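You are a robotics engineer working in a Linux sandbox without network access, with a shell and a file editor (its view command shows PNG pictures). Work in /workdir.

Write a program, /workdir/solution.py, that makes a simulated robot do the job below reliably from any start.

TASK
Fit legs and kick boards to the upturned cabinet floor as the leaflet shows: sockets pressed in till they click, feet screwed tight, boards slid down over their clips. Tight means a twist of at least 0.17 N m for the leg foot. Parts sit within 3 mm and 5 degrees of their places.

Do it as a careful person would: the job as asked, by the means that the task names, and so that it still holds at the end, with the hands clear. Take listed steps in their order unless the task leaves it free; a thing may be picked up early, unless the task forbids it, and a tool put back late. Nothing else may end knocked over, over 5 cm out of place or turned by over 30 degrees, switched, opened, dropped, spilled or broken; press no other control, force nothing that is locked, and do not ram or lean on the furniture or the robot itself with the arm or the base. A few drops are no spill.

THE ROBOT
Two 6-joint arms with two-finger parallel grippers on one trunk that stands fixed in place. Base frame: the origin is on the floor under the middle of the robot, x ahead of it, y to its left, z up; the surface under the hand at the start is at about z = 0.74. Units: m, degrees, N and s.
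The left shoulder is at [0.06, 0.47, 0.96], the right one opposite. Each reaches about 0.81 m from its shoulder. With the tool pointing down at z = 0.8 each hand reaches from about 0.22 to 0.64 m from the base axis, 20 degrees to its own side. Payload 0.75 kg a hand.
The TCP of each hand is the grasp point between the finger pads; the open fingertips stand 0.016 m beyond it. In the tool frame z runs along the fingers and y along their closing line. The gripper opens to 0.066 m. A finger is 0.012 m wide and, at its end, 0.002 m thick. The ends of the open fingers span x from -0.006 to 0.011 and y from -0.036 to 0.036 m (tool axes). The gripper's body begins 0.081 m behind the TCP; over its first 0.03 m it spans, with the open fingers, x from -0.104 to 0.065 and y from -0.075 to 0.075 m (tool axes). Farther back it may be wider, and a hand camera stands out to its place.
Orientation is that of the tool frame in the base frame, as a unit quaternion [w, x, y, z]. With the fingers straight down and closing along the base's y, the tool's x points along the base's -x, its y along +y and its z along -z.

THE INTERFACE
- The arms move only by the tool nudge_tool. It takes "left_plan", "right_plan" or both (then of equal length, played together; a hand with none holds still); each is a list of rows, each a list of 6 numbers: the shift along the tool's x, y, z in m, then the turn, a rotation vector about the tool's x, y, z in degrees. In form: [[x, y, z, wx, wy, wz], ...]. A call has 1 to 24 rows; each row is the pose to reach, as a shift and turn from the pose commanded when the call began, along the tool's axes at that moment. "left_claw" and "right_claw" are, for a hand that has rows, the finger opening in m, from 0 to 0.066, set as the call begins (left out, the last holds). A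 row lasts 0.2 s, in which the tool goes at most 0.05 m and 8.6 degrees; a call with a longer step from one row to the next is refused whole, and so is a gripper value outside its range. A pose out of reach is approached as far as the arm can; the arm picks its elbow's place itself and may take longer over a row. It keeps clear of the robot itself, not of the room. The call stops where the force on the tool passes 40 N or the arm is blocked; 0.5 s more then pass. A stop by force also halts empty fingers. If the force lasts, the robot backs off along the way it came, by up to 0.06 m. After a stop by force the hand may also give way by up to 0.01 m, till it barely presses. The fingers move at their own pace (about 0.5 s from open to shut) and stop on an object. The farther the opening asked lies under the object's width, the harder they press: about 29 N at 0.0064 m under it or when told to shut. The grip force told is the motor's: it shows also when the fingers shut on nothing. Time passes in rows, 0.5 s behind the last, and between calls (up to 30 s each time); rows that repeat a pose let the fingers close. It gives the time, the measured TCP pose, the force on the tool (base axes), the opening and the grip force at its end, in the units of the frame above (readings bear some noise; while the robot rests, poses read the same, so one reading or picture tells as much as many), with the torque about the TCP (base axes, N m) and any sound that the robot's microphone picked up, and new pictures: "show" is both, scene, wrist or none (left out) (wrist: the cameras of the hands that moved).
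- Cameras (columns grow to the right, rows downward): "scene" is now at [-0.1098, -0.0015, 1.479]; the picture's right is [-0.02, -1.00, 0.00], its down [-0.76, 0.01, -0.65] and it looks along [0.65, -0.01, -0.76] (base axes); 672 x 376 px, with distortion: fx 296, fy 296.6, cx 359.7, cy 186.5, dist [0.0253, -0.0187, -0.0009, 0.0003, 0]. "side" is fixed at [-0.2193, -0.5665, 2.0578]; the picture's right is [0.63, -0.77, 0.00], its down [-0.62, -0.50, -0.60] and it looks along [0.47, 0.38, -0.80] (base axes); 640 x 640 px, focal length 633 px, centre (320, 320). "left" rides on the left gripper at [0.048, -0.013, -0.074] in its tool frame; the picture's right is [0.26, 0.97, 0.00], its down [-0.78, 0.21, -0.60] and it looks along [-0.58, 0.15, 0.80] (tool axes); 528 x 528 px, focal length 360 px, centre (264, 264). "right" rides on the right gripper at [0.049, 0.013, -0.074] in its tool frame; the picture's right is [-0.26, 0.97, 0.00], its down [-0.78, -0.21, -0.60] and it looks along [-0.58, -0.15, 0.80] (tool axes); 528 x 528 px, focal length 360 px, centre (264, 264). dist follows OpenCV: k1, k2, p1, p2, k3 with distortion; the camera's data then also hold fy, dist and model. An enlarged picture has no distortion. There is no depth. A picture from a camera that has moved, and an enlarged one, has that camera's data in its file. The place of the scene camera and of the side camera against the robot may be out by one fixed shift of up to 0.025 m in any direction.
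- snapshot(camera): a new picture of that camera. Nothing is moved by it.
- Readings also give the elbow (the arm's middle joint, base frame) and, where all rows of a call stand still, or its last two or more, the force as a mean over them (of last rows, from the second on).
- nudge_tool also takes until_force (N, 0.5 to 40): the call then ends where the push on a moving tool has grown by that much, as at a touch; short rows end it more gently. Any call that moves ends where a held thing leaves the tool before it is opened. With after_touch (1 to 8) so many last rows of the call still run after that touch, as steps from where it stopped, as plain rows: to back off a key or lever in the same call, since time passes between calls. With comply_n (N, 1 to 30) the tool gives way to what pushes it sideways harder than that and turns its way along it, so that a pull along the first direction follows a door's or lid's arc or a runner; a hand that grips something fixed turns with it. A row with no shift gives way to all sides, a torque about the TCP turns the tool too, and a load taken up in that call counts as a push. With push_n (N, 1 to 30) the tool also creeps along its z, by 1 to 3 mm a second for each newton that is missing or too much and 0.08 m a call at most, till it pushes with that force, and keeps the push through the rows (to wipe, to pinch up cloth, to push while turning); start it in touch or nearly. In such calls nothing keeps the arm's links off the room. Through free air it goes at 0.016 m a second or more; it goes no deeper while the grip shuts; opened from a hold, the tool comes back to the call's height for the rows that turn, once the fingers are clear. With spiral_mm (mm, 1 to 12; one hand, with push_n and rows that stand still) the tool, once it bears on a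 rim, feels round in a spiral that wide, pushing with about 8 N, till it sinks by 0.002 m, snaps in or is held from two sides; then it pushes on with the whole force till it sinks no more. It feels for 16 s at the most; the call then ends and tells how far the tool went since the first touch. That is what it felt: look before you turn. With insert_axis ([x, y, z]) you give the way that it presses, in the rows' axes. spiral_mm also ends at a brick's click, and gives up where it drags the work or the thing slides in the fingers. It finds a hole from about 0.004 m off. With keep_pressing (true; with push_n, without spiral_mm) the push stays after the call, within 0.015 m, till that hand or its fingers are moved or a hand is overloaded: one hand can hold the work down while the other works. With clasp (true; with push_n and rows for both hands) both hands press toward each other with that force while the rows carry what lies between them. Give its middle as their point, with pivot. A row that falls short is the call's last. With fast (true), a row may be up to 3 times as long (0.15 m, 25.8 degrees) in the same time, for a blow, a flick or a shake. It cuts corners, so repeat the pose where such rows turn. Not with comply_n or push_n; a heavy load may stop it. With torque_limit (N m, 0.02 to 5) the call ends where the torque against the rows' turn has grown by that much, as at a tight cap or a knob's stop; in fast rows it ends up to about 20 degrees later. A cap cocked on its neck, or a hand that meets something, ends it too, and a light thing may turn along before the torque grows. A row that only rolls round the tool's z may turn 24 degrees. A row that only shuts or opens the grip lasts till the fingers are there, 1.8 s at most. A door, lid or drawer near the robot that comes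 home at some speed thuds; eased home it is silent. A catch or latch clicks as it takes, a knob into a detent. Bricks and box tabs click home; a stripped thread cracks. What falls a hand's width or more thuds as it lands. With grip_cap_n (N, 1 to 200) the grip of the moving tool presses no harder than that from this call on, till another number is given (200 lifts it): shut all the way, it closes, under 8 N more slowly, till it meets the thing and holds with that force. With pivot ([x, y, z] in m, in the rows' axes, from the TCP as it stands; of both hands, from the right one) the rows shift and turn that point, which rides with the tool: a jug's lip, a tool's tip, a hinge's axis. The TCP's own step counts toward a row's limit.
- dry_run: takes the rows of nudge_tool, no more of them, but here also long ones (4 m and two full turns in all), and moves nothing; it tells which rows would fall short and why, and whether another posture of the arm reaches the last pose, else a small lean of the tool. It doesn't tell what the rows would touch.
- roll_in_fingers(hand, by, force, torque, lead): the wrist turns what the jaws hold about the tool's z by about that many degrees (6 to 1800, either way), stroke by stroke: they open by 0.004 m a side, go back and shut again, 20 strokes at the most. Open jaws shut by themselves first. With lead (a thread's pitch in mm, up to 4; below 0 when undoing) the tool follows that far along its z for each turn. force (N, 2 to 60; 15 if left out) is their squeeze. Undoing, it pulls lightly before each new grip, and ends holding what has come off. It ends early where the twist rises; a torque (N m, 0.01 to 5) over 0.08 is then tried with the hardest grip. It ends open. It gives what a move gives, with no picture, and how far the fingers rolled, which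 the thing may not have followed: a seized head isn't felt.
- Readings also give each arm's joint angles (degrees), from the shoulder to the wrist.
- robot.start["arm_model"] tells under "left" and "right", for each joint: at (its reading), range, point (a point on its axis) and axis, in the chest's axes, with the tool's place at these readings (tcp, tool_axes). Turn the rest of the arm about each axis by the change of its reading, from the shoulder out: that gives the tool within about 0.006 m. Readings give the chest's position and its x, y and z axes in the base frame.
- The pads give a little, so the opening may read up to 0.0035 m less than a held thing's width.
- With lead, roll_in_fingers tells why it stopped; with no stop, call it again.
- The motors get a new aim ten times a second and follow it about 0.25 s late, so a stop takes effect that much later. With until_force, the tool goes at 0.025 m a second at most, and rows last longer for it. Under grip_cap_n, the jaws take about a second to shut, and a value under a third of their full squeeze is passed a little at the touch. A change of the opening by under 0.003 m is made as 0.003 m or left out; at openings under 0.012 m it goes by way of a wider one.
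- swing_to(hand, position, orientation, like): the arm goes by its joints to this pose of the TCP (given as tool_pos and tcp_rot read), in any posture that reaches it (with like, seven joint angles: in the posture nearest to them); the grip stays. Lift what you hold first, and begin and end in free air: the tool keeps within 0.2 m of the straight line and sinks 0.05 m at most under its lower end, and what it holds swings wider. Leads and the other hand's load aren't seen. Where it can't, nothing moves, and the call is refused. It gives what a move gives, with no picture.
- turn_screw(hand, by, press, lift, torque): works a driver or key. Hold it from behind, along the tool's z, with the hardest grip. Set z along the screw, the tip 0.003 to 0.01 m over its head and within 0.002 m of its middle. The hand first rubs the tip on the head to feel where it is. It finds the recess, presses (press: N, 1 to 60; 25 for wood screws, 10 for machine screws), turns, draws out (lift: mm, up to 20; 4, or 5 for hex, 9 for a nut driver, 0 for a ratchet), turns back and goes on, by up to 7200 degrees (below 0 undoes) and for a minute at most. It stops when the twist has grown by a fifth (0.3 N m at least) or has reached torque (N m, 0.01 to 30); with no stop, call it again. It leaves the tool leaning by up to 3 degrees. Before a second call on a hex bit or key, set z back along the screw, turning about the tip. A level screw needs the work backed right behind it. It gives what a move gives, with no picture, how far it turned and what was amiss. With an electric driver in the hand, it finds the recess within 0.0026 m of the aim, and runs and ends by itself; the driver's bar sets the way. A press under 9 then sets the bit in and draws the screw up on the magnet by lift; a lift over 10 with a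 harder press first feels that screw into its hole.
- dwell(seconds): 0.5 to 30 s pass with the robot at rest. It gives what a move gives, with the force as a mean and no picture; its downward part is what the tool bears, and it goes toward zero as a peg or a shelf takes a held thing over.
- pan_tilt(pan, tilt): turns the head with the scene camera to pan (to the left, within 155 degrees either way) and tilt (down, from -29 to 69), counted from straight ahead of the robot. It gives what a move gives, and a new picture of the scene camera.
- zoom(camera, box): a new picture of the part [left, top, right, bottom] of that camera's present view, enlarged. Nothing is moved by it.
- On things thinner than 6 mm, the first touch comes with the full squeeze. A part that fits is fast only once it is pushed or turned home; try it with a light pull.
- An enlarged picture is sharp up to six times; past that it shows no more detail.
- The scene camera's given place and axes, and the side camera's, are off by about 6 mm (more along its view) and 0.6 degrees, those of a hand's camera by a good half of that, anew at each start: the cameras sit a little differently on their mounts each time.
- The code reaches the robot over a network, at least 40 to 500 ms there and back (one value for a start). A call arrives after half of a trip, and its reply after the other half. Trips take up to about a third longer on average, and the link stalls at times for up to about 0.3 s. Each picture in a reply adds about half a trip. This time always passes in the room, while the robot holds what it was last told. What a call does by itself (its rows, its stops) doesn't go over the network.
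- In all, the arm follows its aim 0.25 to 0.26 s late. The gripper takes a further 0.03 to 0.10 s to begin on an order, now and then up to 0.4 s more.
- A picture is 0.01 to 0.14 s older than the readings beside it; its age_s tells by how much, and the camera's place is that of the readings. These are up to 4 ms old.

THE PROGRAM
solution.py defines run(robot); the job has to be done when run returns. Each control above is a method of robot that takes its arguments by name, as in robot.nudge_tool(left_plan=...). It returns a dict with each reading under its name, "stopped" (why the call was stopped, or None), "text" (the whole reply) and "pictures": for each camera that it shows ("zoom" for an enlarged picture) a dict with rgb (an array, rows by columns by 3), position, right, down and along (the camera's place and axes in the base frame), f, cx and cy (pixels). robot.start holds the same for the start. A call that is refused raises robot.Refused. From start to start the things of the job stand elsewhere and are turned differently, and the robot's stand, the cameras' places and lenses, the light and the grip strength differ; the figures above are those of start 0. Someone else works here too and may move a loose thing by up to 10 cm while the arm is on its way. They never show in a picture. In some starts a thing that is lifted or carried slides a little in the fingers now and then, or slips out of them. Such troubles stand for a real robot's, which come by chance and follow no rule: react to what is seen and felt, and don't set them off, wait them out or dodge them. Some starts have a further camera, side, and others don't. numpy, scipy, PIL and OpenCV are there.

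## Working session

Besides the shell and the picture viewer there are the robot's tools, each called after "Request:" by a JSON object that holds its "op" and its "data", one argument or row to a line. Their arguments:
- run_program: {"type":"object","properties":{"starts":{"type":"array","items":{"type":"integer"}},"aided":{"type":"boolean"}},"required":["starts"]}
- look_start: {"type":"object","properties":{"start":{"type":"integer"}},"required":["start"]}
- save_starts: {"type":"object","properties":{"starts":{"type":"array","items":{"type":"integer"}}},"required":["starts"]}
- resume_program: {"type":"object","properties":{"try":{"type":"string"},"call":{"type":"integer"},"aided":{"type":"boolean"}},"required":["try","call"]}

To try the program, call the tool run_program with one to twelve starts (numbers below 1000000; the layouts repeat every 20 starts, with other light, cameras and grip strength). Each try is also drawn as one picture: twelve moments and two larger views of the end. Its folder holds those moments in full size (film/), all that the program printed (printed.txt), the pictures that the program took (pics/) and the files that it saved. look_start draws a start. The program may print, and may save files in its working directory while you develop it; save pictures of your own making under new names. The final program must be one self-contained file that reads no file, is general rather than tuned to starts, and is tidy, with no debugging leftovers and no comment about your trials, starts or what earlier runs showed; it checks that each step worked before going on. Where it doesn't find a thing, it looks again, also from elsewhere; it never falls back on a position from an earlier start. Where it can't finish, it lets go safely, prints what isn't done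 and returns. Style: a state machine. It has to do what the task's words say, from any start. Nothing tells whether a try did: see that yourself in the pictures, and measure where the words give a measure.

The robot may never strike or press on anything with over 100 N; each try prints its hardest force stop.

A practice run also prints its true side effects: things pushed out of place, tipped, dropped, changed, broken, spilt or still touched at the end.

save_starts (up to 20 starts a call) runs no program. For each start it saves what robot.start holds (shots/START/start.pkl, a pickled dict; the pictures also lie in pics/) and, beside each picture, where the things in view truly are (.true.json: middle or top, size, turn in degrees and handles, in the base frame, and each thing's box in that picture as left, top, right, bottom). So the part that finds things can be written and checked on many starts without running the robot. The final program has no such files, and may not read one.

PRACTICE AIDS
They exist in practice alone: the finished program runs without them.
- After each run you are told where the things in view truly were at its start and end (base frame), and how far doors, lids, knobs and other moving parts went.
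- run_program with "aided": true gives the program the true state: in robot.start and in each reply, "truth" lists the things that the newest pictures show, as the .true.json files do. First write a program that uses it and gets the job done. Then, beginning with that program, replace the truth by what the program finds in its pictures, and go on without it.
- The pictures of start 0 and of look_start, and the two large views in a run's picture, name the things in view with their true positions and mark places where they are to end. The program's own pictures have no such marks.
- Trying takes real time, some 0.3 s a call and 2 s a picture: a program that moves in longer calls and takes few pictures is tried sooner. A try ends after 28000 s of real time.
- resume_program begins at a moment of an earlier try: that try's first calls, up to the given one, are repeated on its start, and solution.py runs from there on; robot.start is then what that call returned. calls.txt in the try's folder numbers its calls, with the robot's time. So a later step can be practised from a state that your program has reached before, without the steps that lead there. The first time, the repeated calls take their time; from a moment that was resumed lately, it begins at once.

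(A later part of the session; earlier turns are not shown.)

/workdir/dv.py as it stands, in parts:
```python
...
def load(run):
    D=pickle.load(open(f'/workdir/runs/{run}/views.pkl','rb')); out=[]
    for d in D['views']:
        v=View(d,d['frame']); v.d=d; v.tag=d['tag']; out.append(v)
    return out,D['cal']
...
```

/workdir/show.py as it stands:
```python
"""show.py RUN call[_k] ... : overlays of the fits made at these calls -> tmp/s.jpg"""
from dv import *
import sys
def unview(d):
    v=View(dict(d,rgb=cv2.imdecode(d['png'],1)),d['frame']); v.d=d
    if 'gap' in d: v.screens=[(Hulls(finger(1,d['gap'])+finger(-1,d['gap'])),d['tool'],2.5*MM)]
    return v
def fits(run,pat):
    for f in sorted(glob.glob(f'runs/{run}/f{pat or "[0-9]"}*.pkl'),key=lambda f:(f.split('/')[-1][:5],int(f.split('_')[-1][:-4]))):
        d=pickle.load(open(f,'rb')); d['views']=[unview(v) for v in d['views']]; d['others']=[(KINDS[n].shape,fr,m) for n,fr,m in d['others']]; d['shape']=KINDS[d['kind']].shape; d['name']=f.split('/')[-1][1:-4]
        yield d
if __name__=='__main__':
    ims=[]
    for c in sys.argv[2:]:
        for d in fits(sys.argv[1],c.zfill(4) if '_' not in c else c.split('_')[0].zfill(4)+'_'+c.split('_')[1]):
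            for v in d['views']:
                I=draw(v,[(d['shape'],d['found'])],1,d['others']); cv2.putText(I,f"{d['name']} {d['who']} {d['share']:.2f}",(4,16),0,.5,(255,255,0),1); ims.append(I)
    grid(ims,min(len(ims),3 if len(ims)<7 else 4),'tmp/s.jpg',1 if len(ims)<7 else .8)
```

```bash
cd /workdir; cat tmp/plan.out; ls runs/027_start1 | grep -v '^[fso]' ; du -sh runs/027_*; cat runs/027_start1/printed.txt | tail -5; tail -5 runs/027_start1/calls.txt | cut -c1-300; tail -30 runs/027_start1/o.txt
```

```text
0 91s n=24 rows=5785 calls=504 l l down r l so3l45c6 down r l r l l l l l down r cl11l45c5 down r l swl190/5 r swr115/35 l swl335/0 r swr335/0 lo16r20c3 down lo16l0c0 sh17r5c0 co18r15c0 tampr0 <<All parts are fitted.>>
2 120s n=26 rows=6018 calls=526 r l down r l l down r r l down r l po7l55c7 down r l l down r l down r l down r r swr105/40 r swr335/0 r swr335/0 fo15r45c6 [room -4] swr335/0 lo16r0c0 sh17r0c0 co18r15c0 tampr0 <<All parts are fitted.>>
5 42s n=20 rows=5078 calls=438 l l l so3l25c5 down l l l l l l l l l l swl335/0 l swl105/40 r swl335/0 r swl335/0 lo16r30c1 sh17r20c0 co18r5c0 tampr0 <<All parts are fitted.>>
7 88s n=24 rows=5931 calls=506 fo15l45c2 down l l down r l l l l down r l po7l60c6 down r l l l down r l l swl135/25 r swr140/25 r swl335/0 r swr335/0 lo16r5c0 sh17r0c0 co18r0c0 tampr0 <<All parts are fitted.>>
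9 73s n=23 rows=5769 calls=493 l l down r l so3l55c4 l l down r l po7r60c8 down r l r l down r l r swl135/20 r swr135/20 r swl335/0 r swr335/0 lo16r0c0 sh17r0c0 co18r15c0 tampr0 <<All parts are fitted.>>
11 166s n=26 rows=5960 calls=519 r l down r l l down r l l down r l l down r l l down r l down r l down r r swr110/45 r swr335/0 r swr335/0 r swr335/0 lo16r0c0 sh17r0c0 co18r5c0 tampr0 <<All parts are fitted.>>
13 90s n=22 rows=5499 calls=474 l r l l l l down r l l l l l down r l down r r swl115/35 r swr330/0 r swl335/0 r swr335/0 lo16r0c0 sh17r0c0 co18r20c0 tampr0 <<All parts are fitted.>>
15 119s n=25 rows=5879 calls=510 fo15r25c0 down r r l l down r l r l l down r l l down r l down r l down r r swr110/40 r swr335/0 r swr335/0 r swr335/0 lo16r0c0 sh17r0c0 co18r15c0 tampr0 <<All parts are fitted.>>
17 86s n=24 rows=5705 calls=495 l l down r l l down r r r l l down r l r l down r l down r r swr110/40 r swr335/0 r swr335/0 r swr335/0 lo16r0c0 sh17r0c0 co18r5c0 tampr0 <<All parts are fitted.>>
19 116s n=25 rows=5863 calls=514 r r l l down r r l down r l l down r l l down r l down r l down r r swr105/40 r swr335/0 r swr335/0 r swr335/0 lo16r0c0 sh17r0c0 co18r20c0 tampr0 <<All parts are fitted.>>
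1 32s n=19 rows=5070 calls=432 l l l l l l l l l l l l l swl335/0 r swl105/40 r swl335/0 r swl335/0 lo16r30c1 sh17r20c0 co18r15c0 tampr0 <<All parts are fitted.>>
4 61s n=21 rows=5659 calls=482 l r l l l l down r l l l l l down r l l swl110/35 r swr110/40 r swl335/0 r swr335/0 lo16r10c0 sh17r10c0 co18r50c2 tampr0 <<All parts are fitted.>>
6 74s n=22 rows=5404 calls=470 l l down r l l down r l l l l l l l down r l l swl330/0 r swr115/35 l swl340/0 r swr335/0 lo16r15c0 sh17r5c0 co18r15c0 tampr0 <<All parts are fitted.>>
8 81s n=23 rows=5894 calls=511 po7l50c2 down l l down r l l l l down r l l l l l down r l l swl110/40 r swr105/40 r swl335/0 r swr335/0 lo16r10c0 sh17r10c0 co18r20c0 tampr0 <<All parts are fitted.>>
10 87s n=23 rows=5895 calls=494 fo15l50c3 down l l down r l l l l down r l l l l l down r l l swl135/20 r swr140/30 r swl335/0 r swr335/0 lo16r5c0 sh17r20c0 co18r5c0 tampr0 <<All parts are fitted.>>
12 171s n=25 rows=5952 calls=513 r r l l down r l l down r l l down r l l down r l down r l down r r swr105/40 r swr335/0 r swr335/0 r swr335/0 lo16r0c0 sh17r0c0 co18r20c0 tampr0 <<All parts are fitted.>>
14 147s n=27 rows=6246 calls=541 r l down r l l down r r l down r l l down r l l down r l down r l down r r swr105/40 r swr335/0 r swr335/0 r swr335/0 lo16r0c0 sh17r30c3 down [room 1] sh17r0c0 co18r15c0 tampr0 <<All parts are fitted.>>
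16 30s n=20 rows=5042 calls=434 l l l l l l l l l l l l r down l swl335/0 r swl115/45 r swl335/0 r swl335/0 lo16r30c0 sh17r20c0 co18r5c0 tampr0 <<All parts are fitted.>>
18 100s n=22 rows=5757 calls=489 l l down r l l l l down r l l l l l down r l l swl135/35 r swr100/45 r swl335/0 r swr335/0 lo16r25c0 sh17r15c0 co18r60c7 tampr0 <<All parts are fitted.>>
calls.txt
pics
printed.txt
157M	runs/027_start1
62M	runs/027_start4
257M	runs/027_start6
Setback: a foot is not where it was.
Setback: a foot is not where it was.
Setback: no foot was found that a hand can fit.
Setback: no foot was found that a hand can fit.
Setback: the left arm was stopped in row 7 (left hand): the held thing left the tool; the commanded pose is now the measured one.
1001 2197.7 s nudge_tool
1002 2198.7 s swing_to
1003 2198.9 s zoom
1004 2199.3 s zoom
1005 2199.8 s zoom
[930]     to 0.0 F0: [-1.5  0.1  0.6  0.1  0.1  0. ] [-1. -5. -0.]
[931]     to -5.5 F1: [-0.6 -0.2 -7.   0.2  0.2  0.1] [-1. -2.  0.]
[932]     to 0.0 F3: [-0.9 -0.3 -8.7 -0.   0.2  0.2] [-0.  3.  7.]
[933]     to 0.0 F0: [-0.3 -0.5 -8.7 -0.2 -0.1  0.6] [1. 7. 6.]
[940]   floor [-0.11 -0.07 -0.01] 0.76
[941]   floor [0.12 0.08 0.01] 0.80
[941] == fasten t=2055 real=3245/2983
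[941]   screw #15 left sweep 335 tilt 0
[944]   gauge 12.5 0.66
[945]     free [ 1.1  0.6  0.9  0.1 -0.1 29.7] [ 1. -0. -0.]
[953]   wheel n=67 sq=4 twist 0.09 [ 0.1  0.5 -6.1  0.4  0.3 -0.5]
[954]   gauge 9.5 0.69
[956]    !! nudge_tool None stopped in row 7 (left hand): the held thing left the tool; the commanded pose is now the measured one
[956] >>> Setback: the left arm was stopped in row 7 (left hand): the held thing left the tool; the commanded pose is now the measured one.
[962]   floor [-0.12 -0.08 -0.01] 0.76
[963]   floor [0.12 0.08 0.01] 0.80
[963] == fasten t=2104 real=3330/3066
[963]   screw #15 left sweep 335 tilt 0
[966]   gauge 8.2 0.66
[967]     free [-0.7  1.  -4.6  0.3  0.3 34.8] [ 2. -2. -0.]
[975]   wheel n=67 sq=4 twist 0.09 [ 0.4  0.6 -5.6  0.3  0.1 -0.5]
[976]   gauge 5.5 0.71
[984]   wheel n=67 sq=4 twist 0.06 [-0.3 -0.3 -4.   0.3  0.2 -0.5]
[985]   gauge 2.6 0.68
[993]   wheel n=67 sq=4 twist 0.19 [-1.2  0.1 -2.5  0.4  0.3 -0.3]
[994]   gauge 0.0 0.68
[996]   wheel n=7 sq=12 twist 0.44 [2.  2.2 0.9 0.1 0.  0.2]
[998]   wheel n=7 sq=12 twist 0.45 [ 1.1  1.3  2.   0.1 -0.1  0.3]
[1004]   floor [-0.13 -0.09 -0.03] 0.76
[1005]   floor [0.12 0.09 0.01] 0.80
```

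```bash
cd /workdir && cut -c1-200 runs/027_start4/o.txt | head -90
```

```text
[66]   NEW [('rack', 478, -364, 0.4, 'up'), ('corner', 769, -353, 0.48, 'up')] missing []
[66] == socket #0 left at [541. 388. 760.] tilt 30 cost 0.6 t=92 real=159/109
[68] >>> Setback: a socket is not where it was.
[74]   floor [-0.31 -0.13  0.05] 0.73
[75]   floor [ 0.1   0.08 -0.04] 0.79
[81]   NEW [('socket', 608, 354, 0.76, 'up')] missing []
[81] == socket #0 left at [325. 132. 760.] tilt 30 cost 0.6 t=132 real=206/152
[84]   seen [ 0.22 -0.43  0.    0.01] 0.79
[85]     free [ 0.  -1.8  1.   0.1 -0.2 -0.2] [-2.  2.  2.]
[86]     free [ 0.1 -0.4 -0.2 -0.4  0.   0.1] [-1.  2.  1.]
[89]   in hand [-1.    0.87  0.55 -0.36  0.43  0.04] gap 39.9 0.75
[91]   in hand [ 0.03 -0.18  0.49 -0.08 -0.08  0.09] gap 39.9 0.79
[92]   guide floor [0.  0.5 0.2] [0.  0.  0.1] 0.64
[92]   entry [0.01 0.48 0.16 0.12] tilt 30 [-43.  60.  48.  29.  50. -55.]
[93]     to 0.0 F0: [ 1.3  0.4  1.9 -0.1 -0.5  0.1] [ 0. -2.  1.]
[94]     to -5.5 F1: [ 0.5 -0.2 -3.1 -0.   0.1  0. ] [-2.  2.  4.]
[95]     to -4.0 F3: [ 0.5 -0.2 -5.1 -0.   0.2 -0. ] [-4.  4.  6.]
[96]     to 0.0 F12: [ 0.7 -0.3 -8.2  0.   0.3 -0. ] [ 0. -1. 16.]
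[97]    !! nudge_tool snap None
[97]     to 0.0 F18: [  0.4  -0.8 -11.6  -0.5   0.4  -0.1] [ 2. -2. 15.]
[98]     to 0.0 F0: [  0.2  -0.3 -11.3  -0.3   0.7   0. ] [-5.  5. -0.]
[105]   floor [-0.14 -0.15  0.02] 0.74
[106]   floor [ 0.06  0.13 -0.01] 0.79
[106] == socket #1 left at [404. 426. 760.] tilt 0 cost 0.0 t=181 real=276/218
[108]   seen [ 0.09  0.69  0.   -0.07] 0.88
[109]     free [-0.1  0.8 -0.3  0.2 -0.2  0.1] [ 1. -0.  1.]
[110]     free [ 0.3 -0.2  0.6 -0.1  0.2  0.2] [-1.  1.  1.]
[113]   in hand [-0.47  0.37  0.05  0.03 -0.21  0.01] gap 39.9 0.84
[113]   set down at [408.  57. 758.]
[116]   in hand [ 0.3   0.22  0.06 -0.02  0.02 -0.04] gap 39.9 0.80
[117]     to 0.0 F0: [-2.2 -0.2 -1.9 -0.  -0.2 -0.3] [-1.  0.  1.]
[118]     to -2.5 F0: [-1.8 -0.4  0.3  0.2  0.3 -0.2] [-3.  5.  5.]
[125]   floor [-0.04 -0.12  0.01] 0.74
[126]   floor [ 0.04  0.11 -0.01] 0.79
[126] == socket #1 right at [408.  57. 778.] tilt 30 cost 0.4 t=222 real=332/271
[129]   seen [-1.57 -0.75  0.   -0.19] 0.82
[130]     free [ 0.2  0.1  1.1  0.2 -0.3  0.1] [-3. -4.  0.]
[131]     free [-0.6  0.9 -0.1  0.2  0.3  0.1] [-3. -4.  1.]
[134]   in hand [-1.16 -0.83  0.5   0.46 -0.17 -0.  ] gap 39.9 0.79
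[136]   in hand [-0.69  0.45  0.38 -0.11  0.34 -0.02] gap 39.9 0.77
[137]   guide floor [ 0.3 -0.   0.8] [ 0.   0.  -0.1] 0.74
[137]   entry [ 0.33 -0.05  0.77 -0.05] tilt 30 [ 42.  60.  47. -24.  52.  52.]
[138]     to 0.0 F0: [-0.7 -2.1 -0.4 -0.3  0.3 -0.1] [-4. -5.  2.]
[139]     to 0.0 F0: [ 0.6 -0.8  3.7 -0.1 -0.1  0.1] [-2. -2.  0.]
[140]     to -5.5 F1: [ 3.6  2.  -0.2  0.5 -0.8 -0. ] [-1. -1.  3.]
[141]     to -5.5 F1: [ 0.9  0.2 -1.8  0.5 -0.6 -0. ] [-4. -4.  3.]
[142]     to -4.0 F3: [ 0.8  0.4 -3.7  0.5 -0.7  0. ] [1. 1. 5.]
[143]     to -5.5 F1: [ 0.9  0.6 -0.1  0.6 -0.7 -0.1] [1. 1. 3.]
[144]     to -5.5 F1: [ 0.8  2.1 -0.   0.6 -0.6  0.3] [-1. -0.  4.]
[145]     to -5.5 F1: [-1.5 -0.1 -0.6  0.5 -0.6  0.2] [-5. -4.  2.]
[146]     to -5.5 F1: [-1.   0.1 -0.3  0.5 -0.5 -0.1] [-4. -5.  3.]
[147]     to -5.5 F1: [-1.8 -1.3 -2.3  0.1 -0.  -0.3] [-5. -4.  5.]
[148]     to -4.0 F3: [-1.4 -1.  -5.5  0.5 -0.5 -0.3] [3. 3. 6.]
[149]     to 0.0 F12: [-1.4 -1.  -7.5  1.1 -1.  -0.4] [ 1.  1. 15.]
[150]     to 0.0 F18: [-1.4 -0.9 -9.9  2.2 -1.3 -0.3] [ 6.  4. 17.]
[151]     to 0.0 F24: [ -1.2  -0.6 -10.3   3.   -1.6  -0.2] [ 8.  8. 20.]
[152]     to 0.0 F30: [ -0.7  -0.4 -11.3   3.7  -1.7  -0.1] [ 7.  8. 26.]
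[153]     to 0.0 F36: [ -0.5   0.4 -12.    4.8  -2.   -0.1] [11.  9. 31.]
[154]    !! nudge_tool snap stopped in row 3 (right hand): the force on the tool passed its limit at 40 N (the readings are from after the stop); the commanded pose is now the measured one
[154] >>> Setback: the right arm was stopped in row 3 (right hand): the force on the tool passed its limit at 40 N (the readings are from after the stop); the commanded pose is now the measured one.
[155]    !! nudge_tool None stopped in row 8 (right hand): the arm was blocked; the commanded pose is now the measured one
[155] >>> Setback: the right arm was stopped in row 8 (right hand): the arm was blocked; the commanded pose is now the measured one.
[156]    !! nudge_tool None stopped in row 8 (right hand): the arm was blocked; the commanded pose is now the measured one
[156] >>> Setback: the right arm was stopped in row 8 (right hand): the arm was blocked; the commanded pose is now the measured one.
[157]    !! nudge_tool None stopped in row 8 (right hand): the arm was blocked; the commanded pose is now the measured one
[157] >>> Setback: the right arm was stopped in row 8 (right hand): the arm was blocked; the commanded pose is now the measured one.
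[158]     to 0.0 F43: [-33.6 -25.3  -6.7  -0.5   8.1  -3.2] [ 11.  11. -15.]
[158]   set down at [516. -27. 758.]
[159]    !! nudge_tool None stopped in row 6 (right hand): the arm was blocked; the commanded pose is now the measured one
[159] >>> Setback: the right arm was stopped in row 6 (right hand): the arm was blocked; the commanded pose is now the measured one.
[160]    !! nudge_tool thud stopped in row 8 (right hand): the arm was blocked; the commanded pose is now the measured one
[160] >>> Setback: the right arm was stopped in row 8 (right hand): the arm was blocked; the commanded pose is now the measured one.
[161]   set down at [516. -27. 758.]
[162]    !! nudge_tool None stopped in row 7 (right hand): the arm was blocked; the commanded pose is now the measured one
[162] >>> Setback: the right arm was stopped in row 7 (right hand): the arm was blocked; the commanded pose is now the measured one.
[163]   set down at [516. -27. 758.]
[164]    !! nudge_tool None stopped in row 13 (right hand): the arm was blocked; the commanded pose is now the measured one
[164] >>> Setback: the right arm was stopped in row 13 (right hand): the arm was blocked; the commanded pose is now the measured one.
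[165]   set down at [516. -27. 758.]
[166]    !! nudge_tool pop stopped in row 12 (right hand): the arm was blocked; the commanded pose is now the measured one
[166] >>> Setback: the right arm was stopped in row 12 (right hand): the arm was blocked; the commanded pose is now the measured one.
[167]   set down at [516. -27. 758.]
[169]   in hand [ -9.87   0.42   1.42  -0.88 -22.85   1.04] gap 39.9 0.77
[169] >>> Setback: the right arm cannot reach that far.
[170]     to 8.0 F0: [ 20.1  12.2 113.8  19.5 -19.2  -1.1] [-0. -1. -3.]
[170]   set down at [456. -39. 758.]
[172]   in hand [ 0.3  -0.32  0.49  0.02  0.04 -0.08] gap 39.9 0.80
[173]     to 0.0 F0: [ 7.1  3.8 17.2  1.  -1.7 -0.5] [-1. -1.  1.]
[174]     to 0.0 F0: [ 3.1  1.8  9.1  0.5 -0.5 -0.6] [-4. -5.  9.]
[175]     to -2.5 F0: [ 4.8  3.9 11.7  0.9 -0.9 -0.1] [-2. -3. 13.]
```

```bash
cd /workdir && dmesg 2>/dev/null | tail -3; cat /sys/fs/cgroup/memory.events 2>/dev/null; cat /sys/fs/cgroup/memory.peak /sys/fs/cgroup/memory.max 2>/dev/null; df -h /workdir | tail -1; grep -n "^\[[0-9]*\] ==\|>>>\|GONE\|NEW" runs/027_start1/o.txt | cut -d: -f2- | cut -c1-170
```

```text
/dev/vda        252G  3.9G   78G   5% /
[66]   NEW [('strip', 517, -161, 0.24, 'up')] missing []
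[66] == socket #0 left at [472. 361. 760.] tilt 0 cost 0.0 t=98 real=155/113
[89] == socket #1 left at [438. 488. 760.] tilt 40 cost 0.8 t=161 real=227/182
[118] == socket #2 left at [578. 384. 760.] tilt 0 cost 0.0 t=224 real=313/266
[141] == socket #3 left at [646. 124. 760.] tilt 40 cost 2.0 t=272 real=377/328
[168] == post #4 left at [354. 583. 780.] tilt 0 cost 0.0 t=332 real=461/407
[192] == post #5 left at [657. 300. 780.] tilt 35 cost 0.6 t=380 real=530/474
[221] == post #6 left at [303. 473. 780.] tilt 0 cost 0.0 t=442 real=626/568
[244] == post #7 left at [669.  53. 780.] tilt 50 cost 3.8 t=486 real=695/635
[270] == clip #8 left at [333. 314. 747.] tilt 5 cost 0.6 t=540 real=777/712
[296] == clip #9 left at [532. 632. 747.] tilt 10 cost 0.6 t=593 real=860/793
[325] == clip #10 left at [535. 481. 747.] tilt 40 cost 1.1 t=654 real=954/886
[356] == clip #11 left at [689. 474. 747.] tilt 20 cost 1.2 t=720 real=1060/990
[384] == foot #12 left at [ 344. -161.  759.] tilt 40 cost 2.8 t=778 real=1162/1088
[387] == foot #12 left at [ 344. -162.  759.] tilt 40 cost 2.8 t=790 real=1175/1098
[412] == fasten t=842 real=1256/1178
[471] == foot #13 right at [ 549. -160.  767.] tilt 35 cost 0.7 t=978 real=1520/1439
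[474] == foot #13 right at [ 544. -160.  767.] tilt 35 cost 0.7 t=987 real=1529/1447
[476] == foot #13 right at [ 544. -161.  767.] tilt 35 cost 0.7 t=993 real=1536/1453
[478] == foot #13 right at [ 544. -160.  767.] tilt 35 cost 0.7 t=999 real=1543/1458
[480] == foot #13 right at [ 544. -160.  767.] tilt 35 cost 0.7 t=1005 real=1550/1464
[482] == foot #13 right at [ 544. -161.  767.] tilt 35 cost 0.7 t=1010 real=1557/1470
[484] == foot #13 right at [ 544. -160.  767.] tilt 35 cost 0.7 t=1016 real=1564/1475
[506] == fasten t=1060 real=1627/1536
[590] == foot #14 right at [ 472. -162.  767.] tilt 50 cost 1.5 t=1301 real=2114/2021
[593] == foot #14 right at [ 467. -163.  767.] tilt 50 cost 1.5 t=1310 real=2123/2028
[595] == foot #14 right at [ 467. -162.  767.] tilt 50 cost 1.5 t=1316 real=2130/2034
[597] == foot #14 right at [ 467. -162.  767.] tilt 50 cost 1.5 t=1321 real=2136/2039
[621] == fasten t=1372 real=2210/2111
[697] == foot #15 right at [ 675. -186.  759.] tilt 35 cost 2.2 t=1551 real=2580/2479
[700] >>> Setback: a foot is not where it was.
[714]   NEW [('foot', 665, -183, 0.65, 'up')] missing []
[714] == foot #15 right at [ 665. -183.  767.] tilt 30 cost 0.5 t=1572 real=2606/2504
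[717] == foot #15 right at [ 673. -185.  759.] tilt 35 cost 2.8 t=1582 real=2614/2512
[719] >>> Setback: a foot is not where it was.
[733]   NEW [('foot', 665, -183, 0.65, 'up')] missing []
[733] == foot #15 right at [ 665. -183.  767.] tilt 30 cost 0.9 t=1599 real=2636/2531
[735] == foot #15 right at [ 674. -185.  759.] tilt 40 cost 2.5 t=1609 real=2642/2537
[738] >>> Setback: a foot is not where it was.
[752]   NEW [('foot', 702, -192, 0.41, 'LYING')] missing []
[752] == foot #15 right at [ 702. -192.  759.] tilt 50 cost 7.2 t=1629 real=2734/2559
[755] >>> Setback: a foot is not where it was.
[769]   NEW [('foot', 691, -186, 0.39, 'LYING')] missing []
[769] == foot #15 right at [ 691. -186.  758.] tilt 38 cost 1.6 t=1684 real=2786/2609
[772] >>> Setback: a foot is not where it was.
[786]   NEW [] missing ['foot']
[798] == foot #15 right at [ 667. -172.  767.] tilt 35 cost 1.1 t=1742 real=2846/2663
[802] == foot #15 right at [ 674. -185.  759.] tilt 40 cost 2.8 t=1754 real=2857/2674
[804] == foot #15 right at [ 673. -185.  759.] tilt 40 cost 3.3 t=1758 real=2862/2678
[806] >>> Setback: a foot is not where it was.
[819]   NEW [] missing ['foot']
[827] >>> Setback: no foot was found that a hand can fit.
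[840]   NEW [] missing ['foot']
[884] >>> Setback: no foot was found that a hand can fit.
[897]   NEW [] missing ['foot']
[909] == foot #15 right at [ 667. -173.  767.] tilt 35 cost 1.0 t=1984 real=3156/2895
[914] == foot #15 right at [ 674. -185.  759.] tilt 40 cost 2.4 t=1997 real=3169/2908
[941] == fasten t=2055 real=3245/2983
[956] >>> Setback: the left arm was stopped in row 7 (left hand): the held thing left the tool; the commanded pose is now the measured one.
[963] == fasten t=2104 real=3330/3066
```

```bash
cd /workdir && awk -F'[][]' '$2>=384 && $2<=520' runs/027_start1/o.txt | cut -c1-140 | grep -v "floor\|free" | head -100; python3 show.py 027_start1 474 476 700 717 719 802
```

```text
[384] == foot #12 left at [ 344. -161.  759.] tilt 40 cost 2.8 t=778 real=1162/1088
[387]   seen [-0.01 -0.25  0.   18.6 ] 0.40
[387] == foot #12 left at [ 344. -162.  759.] tilt 40 cost 2.8 t=790 real=1175/1098
[389]   seen [-0.15  0.57  0.   -0.64] 0.39
[397]   in hand [-1.92  0.3  -1.84 -2.13 -1.14  0.58] gap 47.0 0.57
[400]   in hand [ 0.66  0.44  0.04 -0.97  0.18 -1.07] gap 47.0 0.60
[401]   guide post [-0.2 -0.2  0.1] [ 0.4  0.4 -1.7] 0.74
[401]   entry [-0.22 -0.15  0.1  -1.7 ] tilt 40 [-25.  28.  95. -40.  27.  54.]
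[402]     to 0.0 F0: [-0.7 -0.3  2.5 -0.1 -0.2 -0. ] [ 1. -0.  1.]
[403]     to -5.5 F1: [-0.8  0.9 -8.   0.3  0.2  0. ] [1. 1. 0.]
[404]     to 0.0 F3: [-0.4  1.1 -8.7  0.2  0.2  0.2] [0. 0. 6.]
[405]     to 0.0 F0: [-0.5  1.2 -8.8  0.4  0.3  0.2] [-1. -0.  3.]
[412] == fasten t=842 real=1256/1178
[412]   screw #12 left sweep 335 tilt 0
[414]   gauge 12.5 0.65
[423]   wheel n=67 sq=4 twist 0.09 [-0.3 -0.3 -5.7  0.3  0.5 -0.4]
[424]   gauge 9.3 0.70
[432]   wheel n=67 sq=4 twist 0.06 [ 0.3  0.3 -4.   0.2  0.1 -0.3]
[433]   gauge 6.9 0.71
[441]   wheel n=67 sq=4 twist 0.09 [ 0.  -0.4 -2.3  0.1  0.1 -0.2]
[442]   gauge 3.8 0.69
[450]   wheel n=67 sq=4 twist 0.12 [ 0.4 -0.2 -2.2  0.1  0.1 -0.3]
[451]   gauge 1.7 0.70
[459]   wheel n=67 sq=4 twist 0.13 [-0.6 -0.4 -0.9 -0.1  0.2 -0.2]
[460]   gauge 0.7 0.69
[462]   wheel n=7 sq=12 twist 0.36 [ 2.1  2.7  1.4 -0.1 -0.1  0.5]
[464]   wheel n=7 sq=12 twist 0.37 [0.1 1.8 2.1 0.1 0.1 0.2]
[471] == foot #13 right at [ 549. -160.  767.] tilt 35 cost 0.7 t=978 real=1520/1439
[474]   seen [ -5.13  -0.45   0.   -19.85] 0.64
[474] == foot #13 right at [ 544. -160.  767.] tilt 35 cost 0.7 t=987 real=1529/1447
[476]   seen [ 0.17 -0.1   0.   21.26] 0.61
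[476] == foot #13 right at [ 544. -161.  767.] tilt 35 cost 0.7 t=993 real=1536/1453
[478]   seen [-0.36  0.12  0.   23.62] 0.64
[478] == foot #13 right at [ 544. -160.  767.] tilt 35 cost 0.7 t=999 real=1543/1458
[480]   seen [-0.03 -0.08  0.   18.83] 0.62
[480] == foot #13 right at [ 544. -160.  767.] tilt 35 cost 0.7 t=1005 real=1550/1464
[482]   seen [  0.04  -0.04   0.   -19.  ] 0.64
[482] == foot #13 right at [ 544. -161.  767.] tilt 35 cost 0.7 t=1010 real=1557/1470
[484]   seen [ 0.19  0.16  0.   21.39] 0.62
[484] == foot #13 right at [ 544. -160.  767.] tilt 35 cost 0.7 t=1016 real=1564/1475
[486]   seen [-0.02  0.01  0.    0.67] 0.63
[491]   in hand [-1.76  0.59  0.24  2.16 -0.12  2.68] gap 47.0 0.61
[494]   in hand [-0.31 -0.4   0.12  0.44  0.15  0.7 ] gap 47.0 0.59
[495]   guide post [-0.1 -0.8  0.5] [0.2 0.4 1.4] 0.73
[495]   entry [-0.1  -0.84  0.45  1.4 ] tilt 35 [44. 51. 49.  5. 44. -6.]
[496]     to 0.0 F0: [ 0.5 -0.4  2.7 -0.   0.   0.1] [1. 1. 2.]
[497]     to -5.5 F1: [ 0.7 -0.8 -7.8 -0.  -0.1 -0.3] [0. 2. 2.]
[498]     to 0.0 F3: [ -0.5  -0.1 -10.1  -0.2  -0.2  -0.2] [-3. -2.  6.]
[499]     to 0.0 F0: [-0.4  0.2 -9.9 -0.4 -0.4 -0.2] [-1. -0.  4.]
[506] == fasten t=1060 real=1627/1536
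[506]   screw #13 left sweep 105 tilt 40
[508]   gauge 12.4 0.68
[513]   wheel n=21 sq=4 twist 0.11 [ 1.2  0.1  7.7 -0.2 -0.4 -0.2]
[514]   gauge 11.3 0.68
[518]   wheel n=21 sq=4 twist 0.10 [-0.3 -0.1  3.5  0.3 -0.2 -0.2]
[519]   gauge 10.4 0.67
```

View /workdir/tmp/s.jpg

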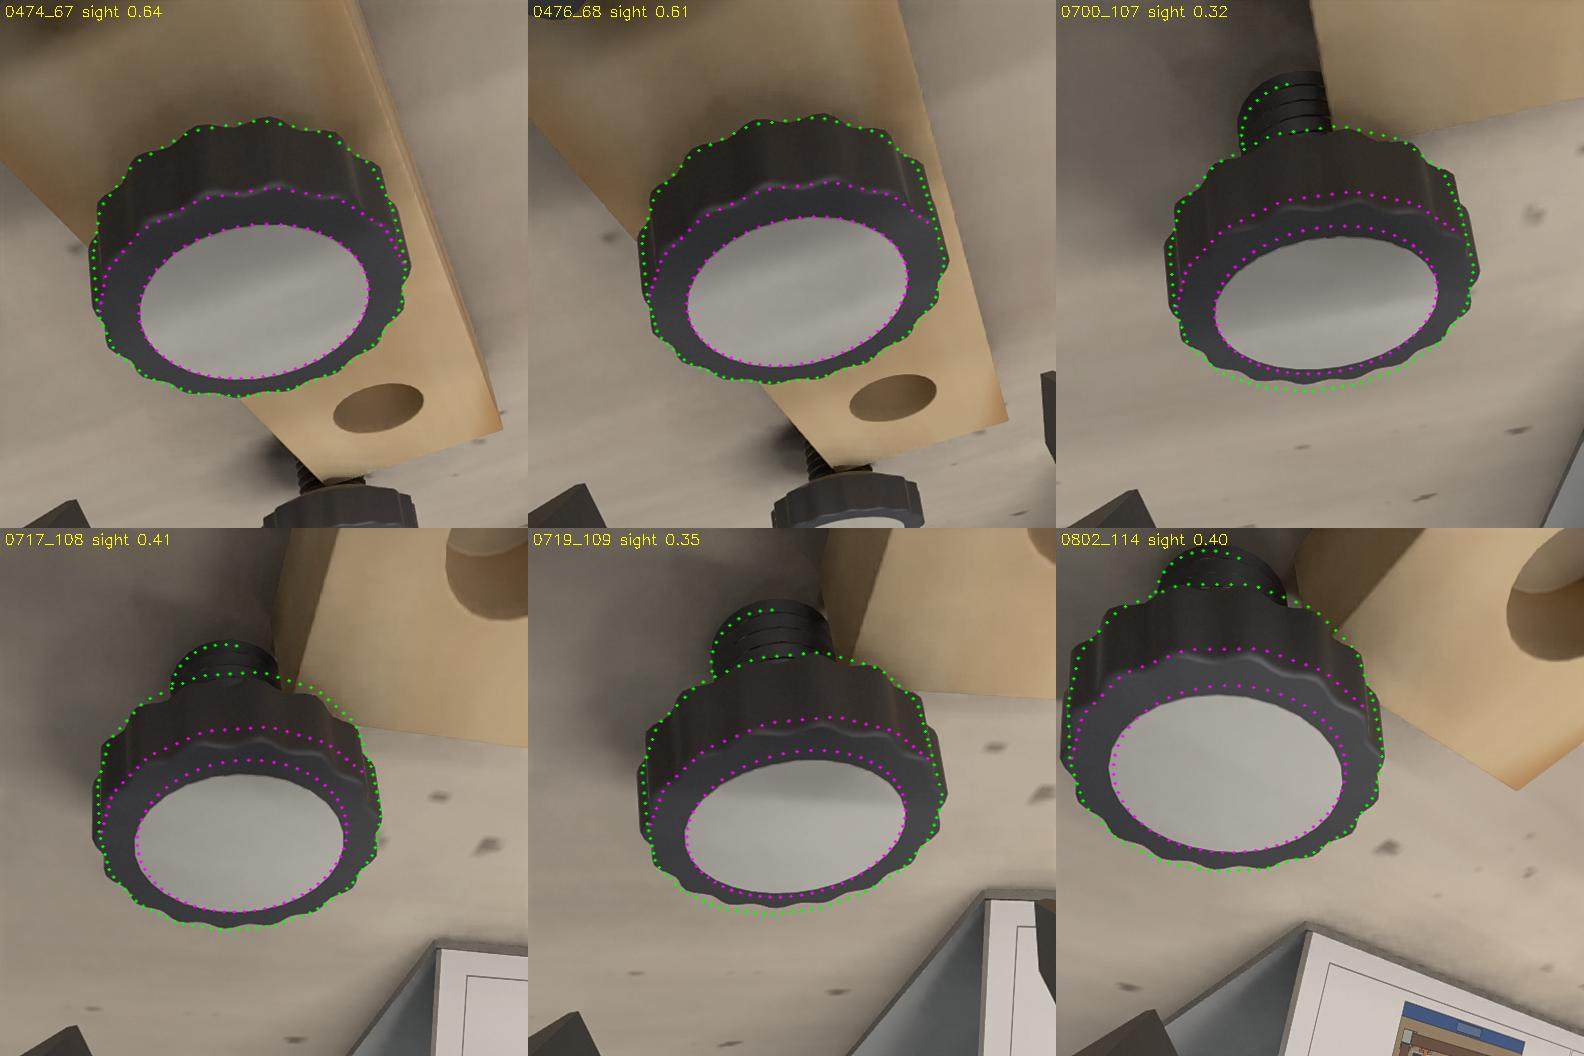

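```bash
cd /workdir && grep "^\[[0-9]*\] ==\|>>>\|GONE\|NEW" runs/027_start6/o.txt | cut -c1-150 | head -48
```

```text
[65]   NEW [] missing []
[65] == socket #0 left at [499. 432. 760.] tilt 5 cost 0.0 t=88 real=154/103
[90] == socket #1 left at [391. 537. 760.] tilt 0 cost 0.0 t=160 real=238/183
[110] == socket #1 right at [422.  82. 778.] tilt 30 cost 0.4 t=202 real=291/233
[142] == socket #2 left at [303. 271. 760.] tilt 0 cost 0.0 t=269 real=388/328
[169] == socket #3 left at [668. 271. 760.] tilt 20 cost 3.0 t=322 real=472/408
[189] == socket #3 right at [386. -50. 778.] tilt 0 cost 0.0 t=368 real=537/470
[216] == post #4 left at [406. 388. 780.] tilt 5 cost 0.0 t=422 real=630/552
[242] == post #5 left at [364. 309. 780.] tilt 0 cost 0.0 t=477 real=715/629
[261] == post #5 right at [422.  46. 798.] tilt 30 cost 0.4 t=522 real=775/685
[288] == post #6 left at [483. 347. 780.] tilt 0 cost 0.0 t=576 real=854/762
[312] == post #7 left at [598. 247. 780.] tilt 15 cost 0.1 t=622 real=922/829
[338] == clip #8 left at [532. 563. 747.] tilt 10 cost 0.6 t=674 real=1001/901
[365] == clip #9 left at [588. 331. 747.] tilt 20 cost 0.7 t=730 real=1089/987
[408] == clip #10 left at [382. 455. 747.] tilt 5 cost 0.6 t=825 real=1278/1154
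[428] == clip #10 right at [362.  46. 765.] tilt 25 cost 1.2 t=885 real=1345/1218
[456] == clip #11 left at [703. 452. 747.] tilt 30 cost 1.6 t=940 real=1438/1309
[484] == foot #12 left at [278. -37. 759.] tilt 10 cost 0.1 t=997 real=1540/1403
[509] == fasten t=1052 real=1614/1476
[565] >>> Setback: the left arm was stopped in row 16 (left hand): the held thing left the tool; the commanded pose is now the measured one.
[572] == fasten t=1182 real=1864/1724
[580] >>> Setback: the left arm was stopped in row 16 (left hand): the held thing left the tool; the commanded pose is now the measured one.
[587] == fasten t=1222 real=1927/1786
[595] >>> Setback: the left arm was stopped in row 16 (left hand): the held thing left the tool; the commanded pose is now the measured one.
[602] == fasten t=1262 real=1993/1851
[608]   NEW [('foot', 630, 147, 0.64, 'up')] missing []
[608] == foot #12 left at [ 278. -141.  759.] tilt 20 cost 0.4 t=1262 real=1999/1855
[611] == foot #12 left at [ 279. -141.  759.] tilt 25 cost 0.3 t=1275 real=2011/1864
[662] >>> Setback: the foot would not go in.
[675] == foot #12 left at [602. 250. 759.] tilt 10 cost 0.0 t=1440 real=2406/2253
[686] >>> Setback: the post was not made out past the foot.
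[699] == foot #12 left at [590. 262. 759.] tilt 10 cost 0.0 t=1491 real=2471/2313
[713] >>> Setback: the post was not made out past the foot.
[727] == foot #12 left at [290. -62. 759.] tilt 15 cost 0.1 t=1554 real=2554/2388
[740] >>> Setback: the post was not made out past the foot.
[752] == foot #12 left at [590. 262. 759.] tilt 10 cost 0.0 t=1611 real=2625/2454
[764] >>> Setback: the post was not made out past the foot.
[779] == foot #12 left at [290.  -2. 759.] tilt 10 cost 0.0 t=1669 real=2698/2519
[782] == foot #12 left at [292.  -7. 759.] tilt 10 cost 0.0 t=1681 real=2712/2529
[784] == foot #12 left at [292.  -7. 759.] tilt 10 cost 0.0 t=1689 real=2723/2537
[786] == foot #12 left at [292.  -7. 759.] tilt 10 cost 0.1 t=1697 real=2734/2544
[788] == foot #12 left at [292.  -7. 759.] tilt 10 cost 0.0 t=1704 real=2745/2551
[798] >>> Setback: the post was not made out past the foot.
[810] == foot #12 left at [590. 262. 759.] tilt 10 cost 0.2 t=1752 real=2807/2608
[822] >>> Setback: the post was not made out past the foot.
[836] == foot #12 left at [290.  -2. 759.] tilt 10 cost 0.0 t=1811 real=2890/2683
[848] >>> Setback: the post was not made out past the foot.
[862] == foot #12 left at [422. 334. 759.] tilt 10 cost 0.0 t=1869 real=2967/2756
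```

View /workdir/runs/027_start6/film.png

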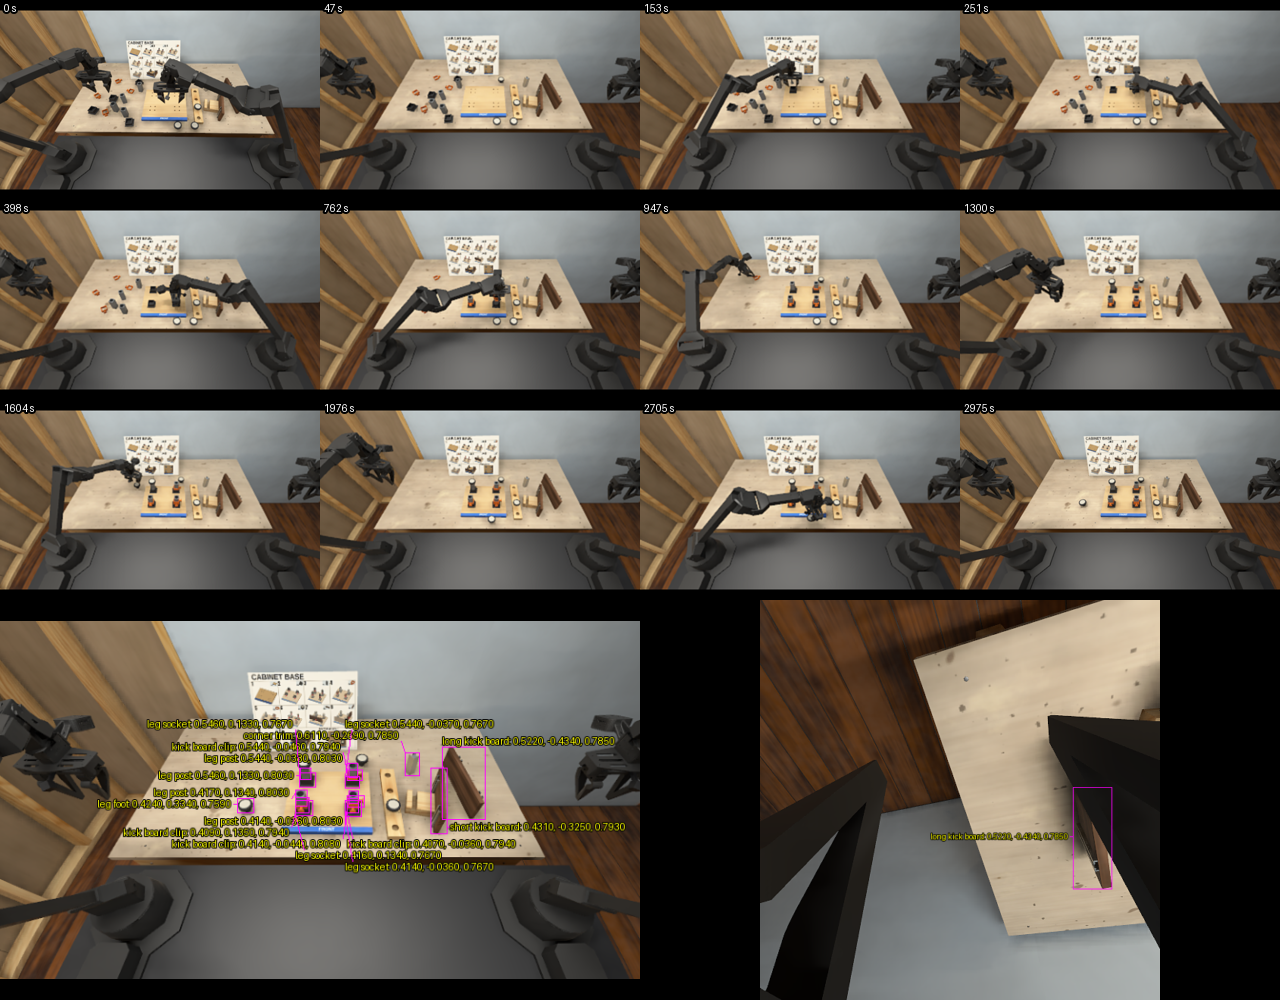

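```bash
cd /workdir && awk -F'[][]' '$2>=509 && $2<=600' runs/027_start6/o.txt | cut -c1-140 | grep -v "floor\|free\|>>>" | head -50; awk -F'[][]' '$2>=506 && $2<=700' runs/027_start1/o.txt | grep "screw\|gauge\|wheel" | cut -c1-100 | awk '{ if ($2=="gauge") printf "g%s ", $3; else if ($2=="wheel") printf "%s/%s ", $4,$6; else printf "\n%s\n", $0}'; cat tq.py; python3 - <<'EOF'
import pickle, numpy as np
D=pickle.load(open('runs/027_start6/log.pkl','rb'))['log']
for e in D:
    if 556<=e['n']<=566 or 578<=e['n']<=581:
        r=e['reply']; print(e['n'],e['name'],len(e['args'].get('left_plan',[])),{k:v for k,v in e['args'].items() if 'plan' not in k},r.get('left_moment'),r.get('left_ft_force'),r.get('left_finger_gap'),r.get('left_grasp_force'),r.get('left_joint angles',[0])[-1])
EOF
```

```text
[509] == fasten t=1052 real=1614/1476
[509]   screw #12 left sweep 195 tilt 5
[511]   gauge 12.4 0.65
[519]   wheel n=39 sq=4 twist 0.10 [ 1.3  2.3  8.  -0.3 -0.5  0.1]
[520]   gauge 10.2 0.67
[526]   wheel n=39 sq=4 twist 0.05 [ 1.4  2.6 -2.7  0.2  0.2 -0.2]
[527]   gauge 9.0 0.69
[533]   wheel n=39 sq=4 twist 0.05 [ 1.2  0.2  6.2 -0.3 -0.3  0.1]
[534]   gauge 7.8 0.70
[540]   wheel n=39 sq=4 twist 0.09 [ 1.2  0.6  4.5 -0.2 -0.3 -0.1]
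[541]   gauge 5.5 0.67
[547]   wheel n=39 sq=4 twist 0.07 [ 1.7 -1.1  0.7 -0.2 -0.2  0. ]
[548]   gauge 2.8 0.70
[553]   wheel n=39 sq=4 twist 0.05 [ 1.3  0.4  1.3 -0.1 -0.1 -0. ]
[554]   gauge 2.6 0.68
[559]   wheel n=39 sq=4 twist 0.10 [-0.1 -0.1  2.1  0.2  0.  -0.2]
[560]   gauge 1.0 0.66
[562]   wheel n=7 sq=12 twist 0.08 [0.5 0.4 0.9 0.  0.  0.1]
[564]   wheel n=7 sq=12 twist 0.06 [-0.6  0.6 -0.2  0.  -0.  -0.2]
[565]    !! nudge_tool None stopped in row 16 (left hand): the held thing left the tool; the commanded pose is now the measured one
[572] == fasten t=1182 real=1864/1724
[572]   screw #12 left sweep 195 tilt 5
[574]   gauge 0.9 0.71
[577]   wheel n=7 sq=12 twist 0.26 [ 1.9  2.   5.5  0.1 -0.2 -0. ]
[579]   wheel n=7 sq=12 twist 0.27 [ 2.   0.4  4.3 -0.4 -0.3 -0. ]
[580]    !! nudge_tool None stopped in row 16 (left hand): the held thing left the tool; the commanded pose is now the measured one
[587] == fasten t=1222 real=1927/1786
[587]   screw #12 left sweep 195 tilt 5
[589]   gauge 0.8 0.69
[592]   wheel n=7 sq=12 twist 0.19 [ 2.6  1.7  0.3 -0.  -0.3 -0.1]
[594]   wheel n=7 sq=12 twist 0.28 [ 1.   2.2  5.  -0.  -0.1 -0.2]
[595]    !! nudge_tool None stopped in row 16 (left hand): the held thing left the tool; the commanded pose is now the measured one

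[506]   screw #13 left sweep 105 tilt 40
g12.4 sq=4/0.11 g11.3 sq=4/0.10 g10.4 sq=4/0.11 g9.4 sq=4/0.07 g8.8 sq=4/0.08 g8.2 sq=4/0.11 g7.2 sq=4/0.13 g6.5 sq=4/0.10 g5.8 sq=4/0.08 g4.5 sq=4/0.11 g3.8 sq=4/0.11 g3.1 sq=4/0.12 g2.3 sq=4/0.11 g1.4 sq=4/0.09 g0.7 sq=12/0.10 sq=12/0.12 sq=4/0.13 g0.4 sq=12/0.36 sq=12/0.36 
[621]   screw #14 left sweep 335 tilt 0
g12.7 sq=4/0.05 g9.3 sq=4/0.07 g6.7 sq=4/0.11 g3.8 sq=4/0.06 g1.1 sq=12/0.05 sq=12/0.06 sq=4/0.08 g0.7 sq=12/0.25 sq=12/0.25 sq=7/0.27 g-0.2 sq=14/0.26 sq=14/0.40 from lib import *
import sys,pickle
D=pickle.load(open(f'runs/{sys.argv[1]}/log.pkl','rb')); job=unpack(D['last'],None); LG=D['log']
for i,l in enumerate(LG[:-1]):
    if int(sys.argv[2])<=l['n']<=int(sys.argv[3]) and l['name']=='nudge_tool':
        r,k=l['reply'],l['args']; j=0 if 'left_plan' in k else 1; a=job.hands[j]; a.read(r); aim=LG[i+1]['aims'][j]
        tool,p,ax=chain(a.shoulder,a.joints); f=np.array(r.get(a.side+'_mean force',a.force)); tau=np.cross(ax,tool[:3,3]-p)@f+ax@a.moment
        print(l['n'],(aim-a.joints-a.lead(a.joints,0))/DEG,-tau,f,a.force,((chain(a.shoulder,aim)[0]-tool)[:3,3]*1e3).round(1))
556 nudge_tool 12 {'grip_cap_n': 4, 'fast': True, 'left_claw': 0.0} [0.12, 0.04, 0.1] [1.7, -0.1, 0.8] 0.0468 4.1 -94.8
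557 nudge_tool 8 {'grip_cap_n': 200, 'fast': True, 'left_claw': 0.066} [0.02, -0.01, -0.04] [6.4, -4.0, 0.1] 0.0657 0.0 -14.3
558 nudge_tool 4 {'grip_cap_n': 200, 'fast': True, 'left_claw': 0.066} [-0.05, -0.01, -0.03] [-6.6, 5.4, -0.4] 0.0657 0.0 68.0
559 nudge_tool 3 {'grip_cap_n': 200, 'fast': True, 'left_claw': 0.066} [-0.04, 0.01, -0.05] [-5.8, 5.5, 0.7] 0.0657 0.1 97.4
560 zoom 0 {'camera': 'left', 'box': [129, 84, 409, 364]} None None None None 0
561 nudge_tool 15 {'grip_cap_n': 12, 'fast': False, 'left_claw': 0.0} [0.15, 0.02, 0.08] [8.1, -4.5, 0.2] 0.0465 9.9 68.6
562 nudge_tool 9 {'grip_cap_n': 200, 'fast': True, 'left_claw': 0.066} [-0.04, -0.03, -0.04] [-6.4, 4.5, 0.0] 0.0659 0.1 97.6
563 nudge_tool 15 {'grip_cap_n': 12, 'fast': False, 'left_claw': 0.0} [-0.03, -0.12, 0.06] [0.6, 0.9, -1.1] 0.0477 9.2 68.2
564 nudge_tool 9 {'grip_cap_n': 200, 'fast': True, 'left_claw': 0.066} [0.02, 0.07, -0.05] [-0.7, -0.8, 0.6] 0.0657 0.1 97.5
565 nudge_tool 16 {'grip_cap_n': 4, 'fast': True, 'left_claw': 0.0} [-0.06, -0.01, 0.08] [-0.1, 0.5, 0.5] 0.0452 4.6 17.1
566 nudge_tool 4 {'grip_cap_n': 200, 'left_claw': 0.0532} [0.03, 0.07, -0.03] [0.8, -0.4, 0.9] 0.0532 0.1 17.1
578 nudge_tool 15 {'grip_cap_n': 12, 'fast': False, 'left_claw': 0.0} [0.08, -0.03, 0.27] [7.2, -5.1, 0.0] 0.048 10.6 68.4
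579 nudge_tool 9 {'grip_cap_n': 200, 'fast': True, 'left_claw': 0.066} [-0.02, 0.04, -0.05] [0.6, -0.6, -0.1] 0.0659 0.0 97.4
580 nudge_tool 16 {'grip_cap_n': 4, 'fast': True, 'left_claw': 0.0} [-0.01, 0.02, 0.12] [-0.7, 0.9, -0.1] 0.0465 6.1 7.3
581 nudge_tool 4 {'grip_cap_n': 200, 'left_claw': 0.0545} [0.01, 0.04, -0.02] [0.8, -0.6, -0.4] 0.0545 0.0 7.3
```

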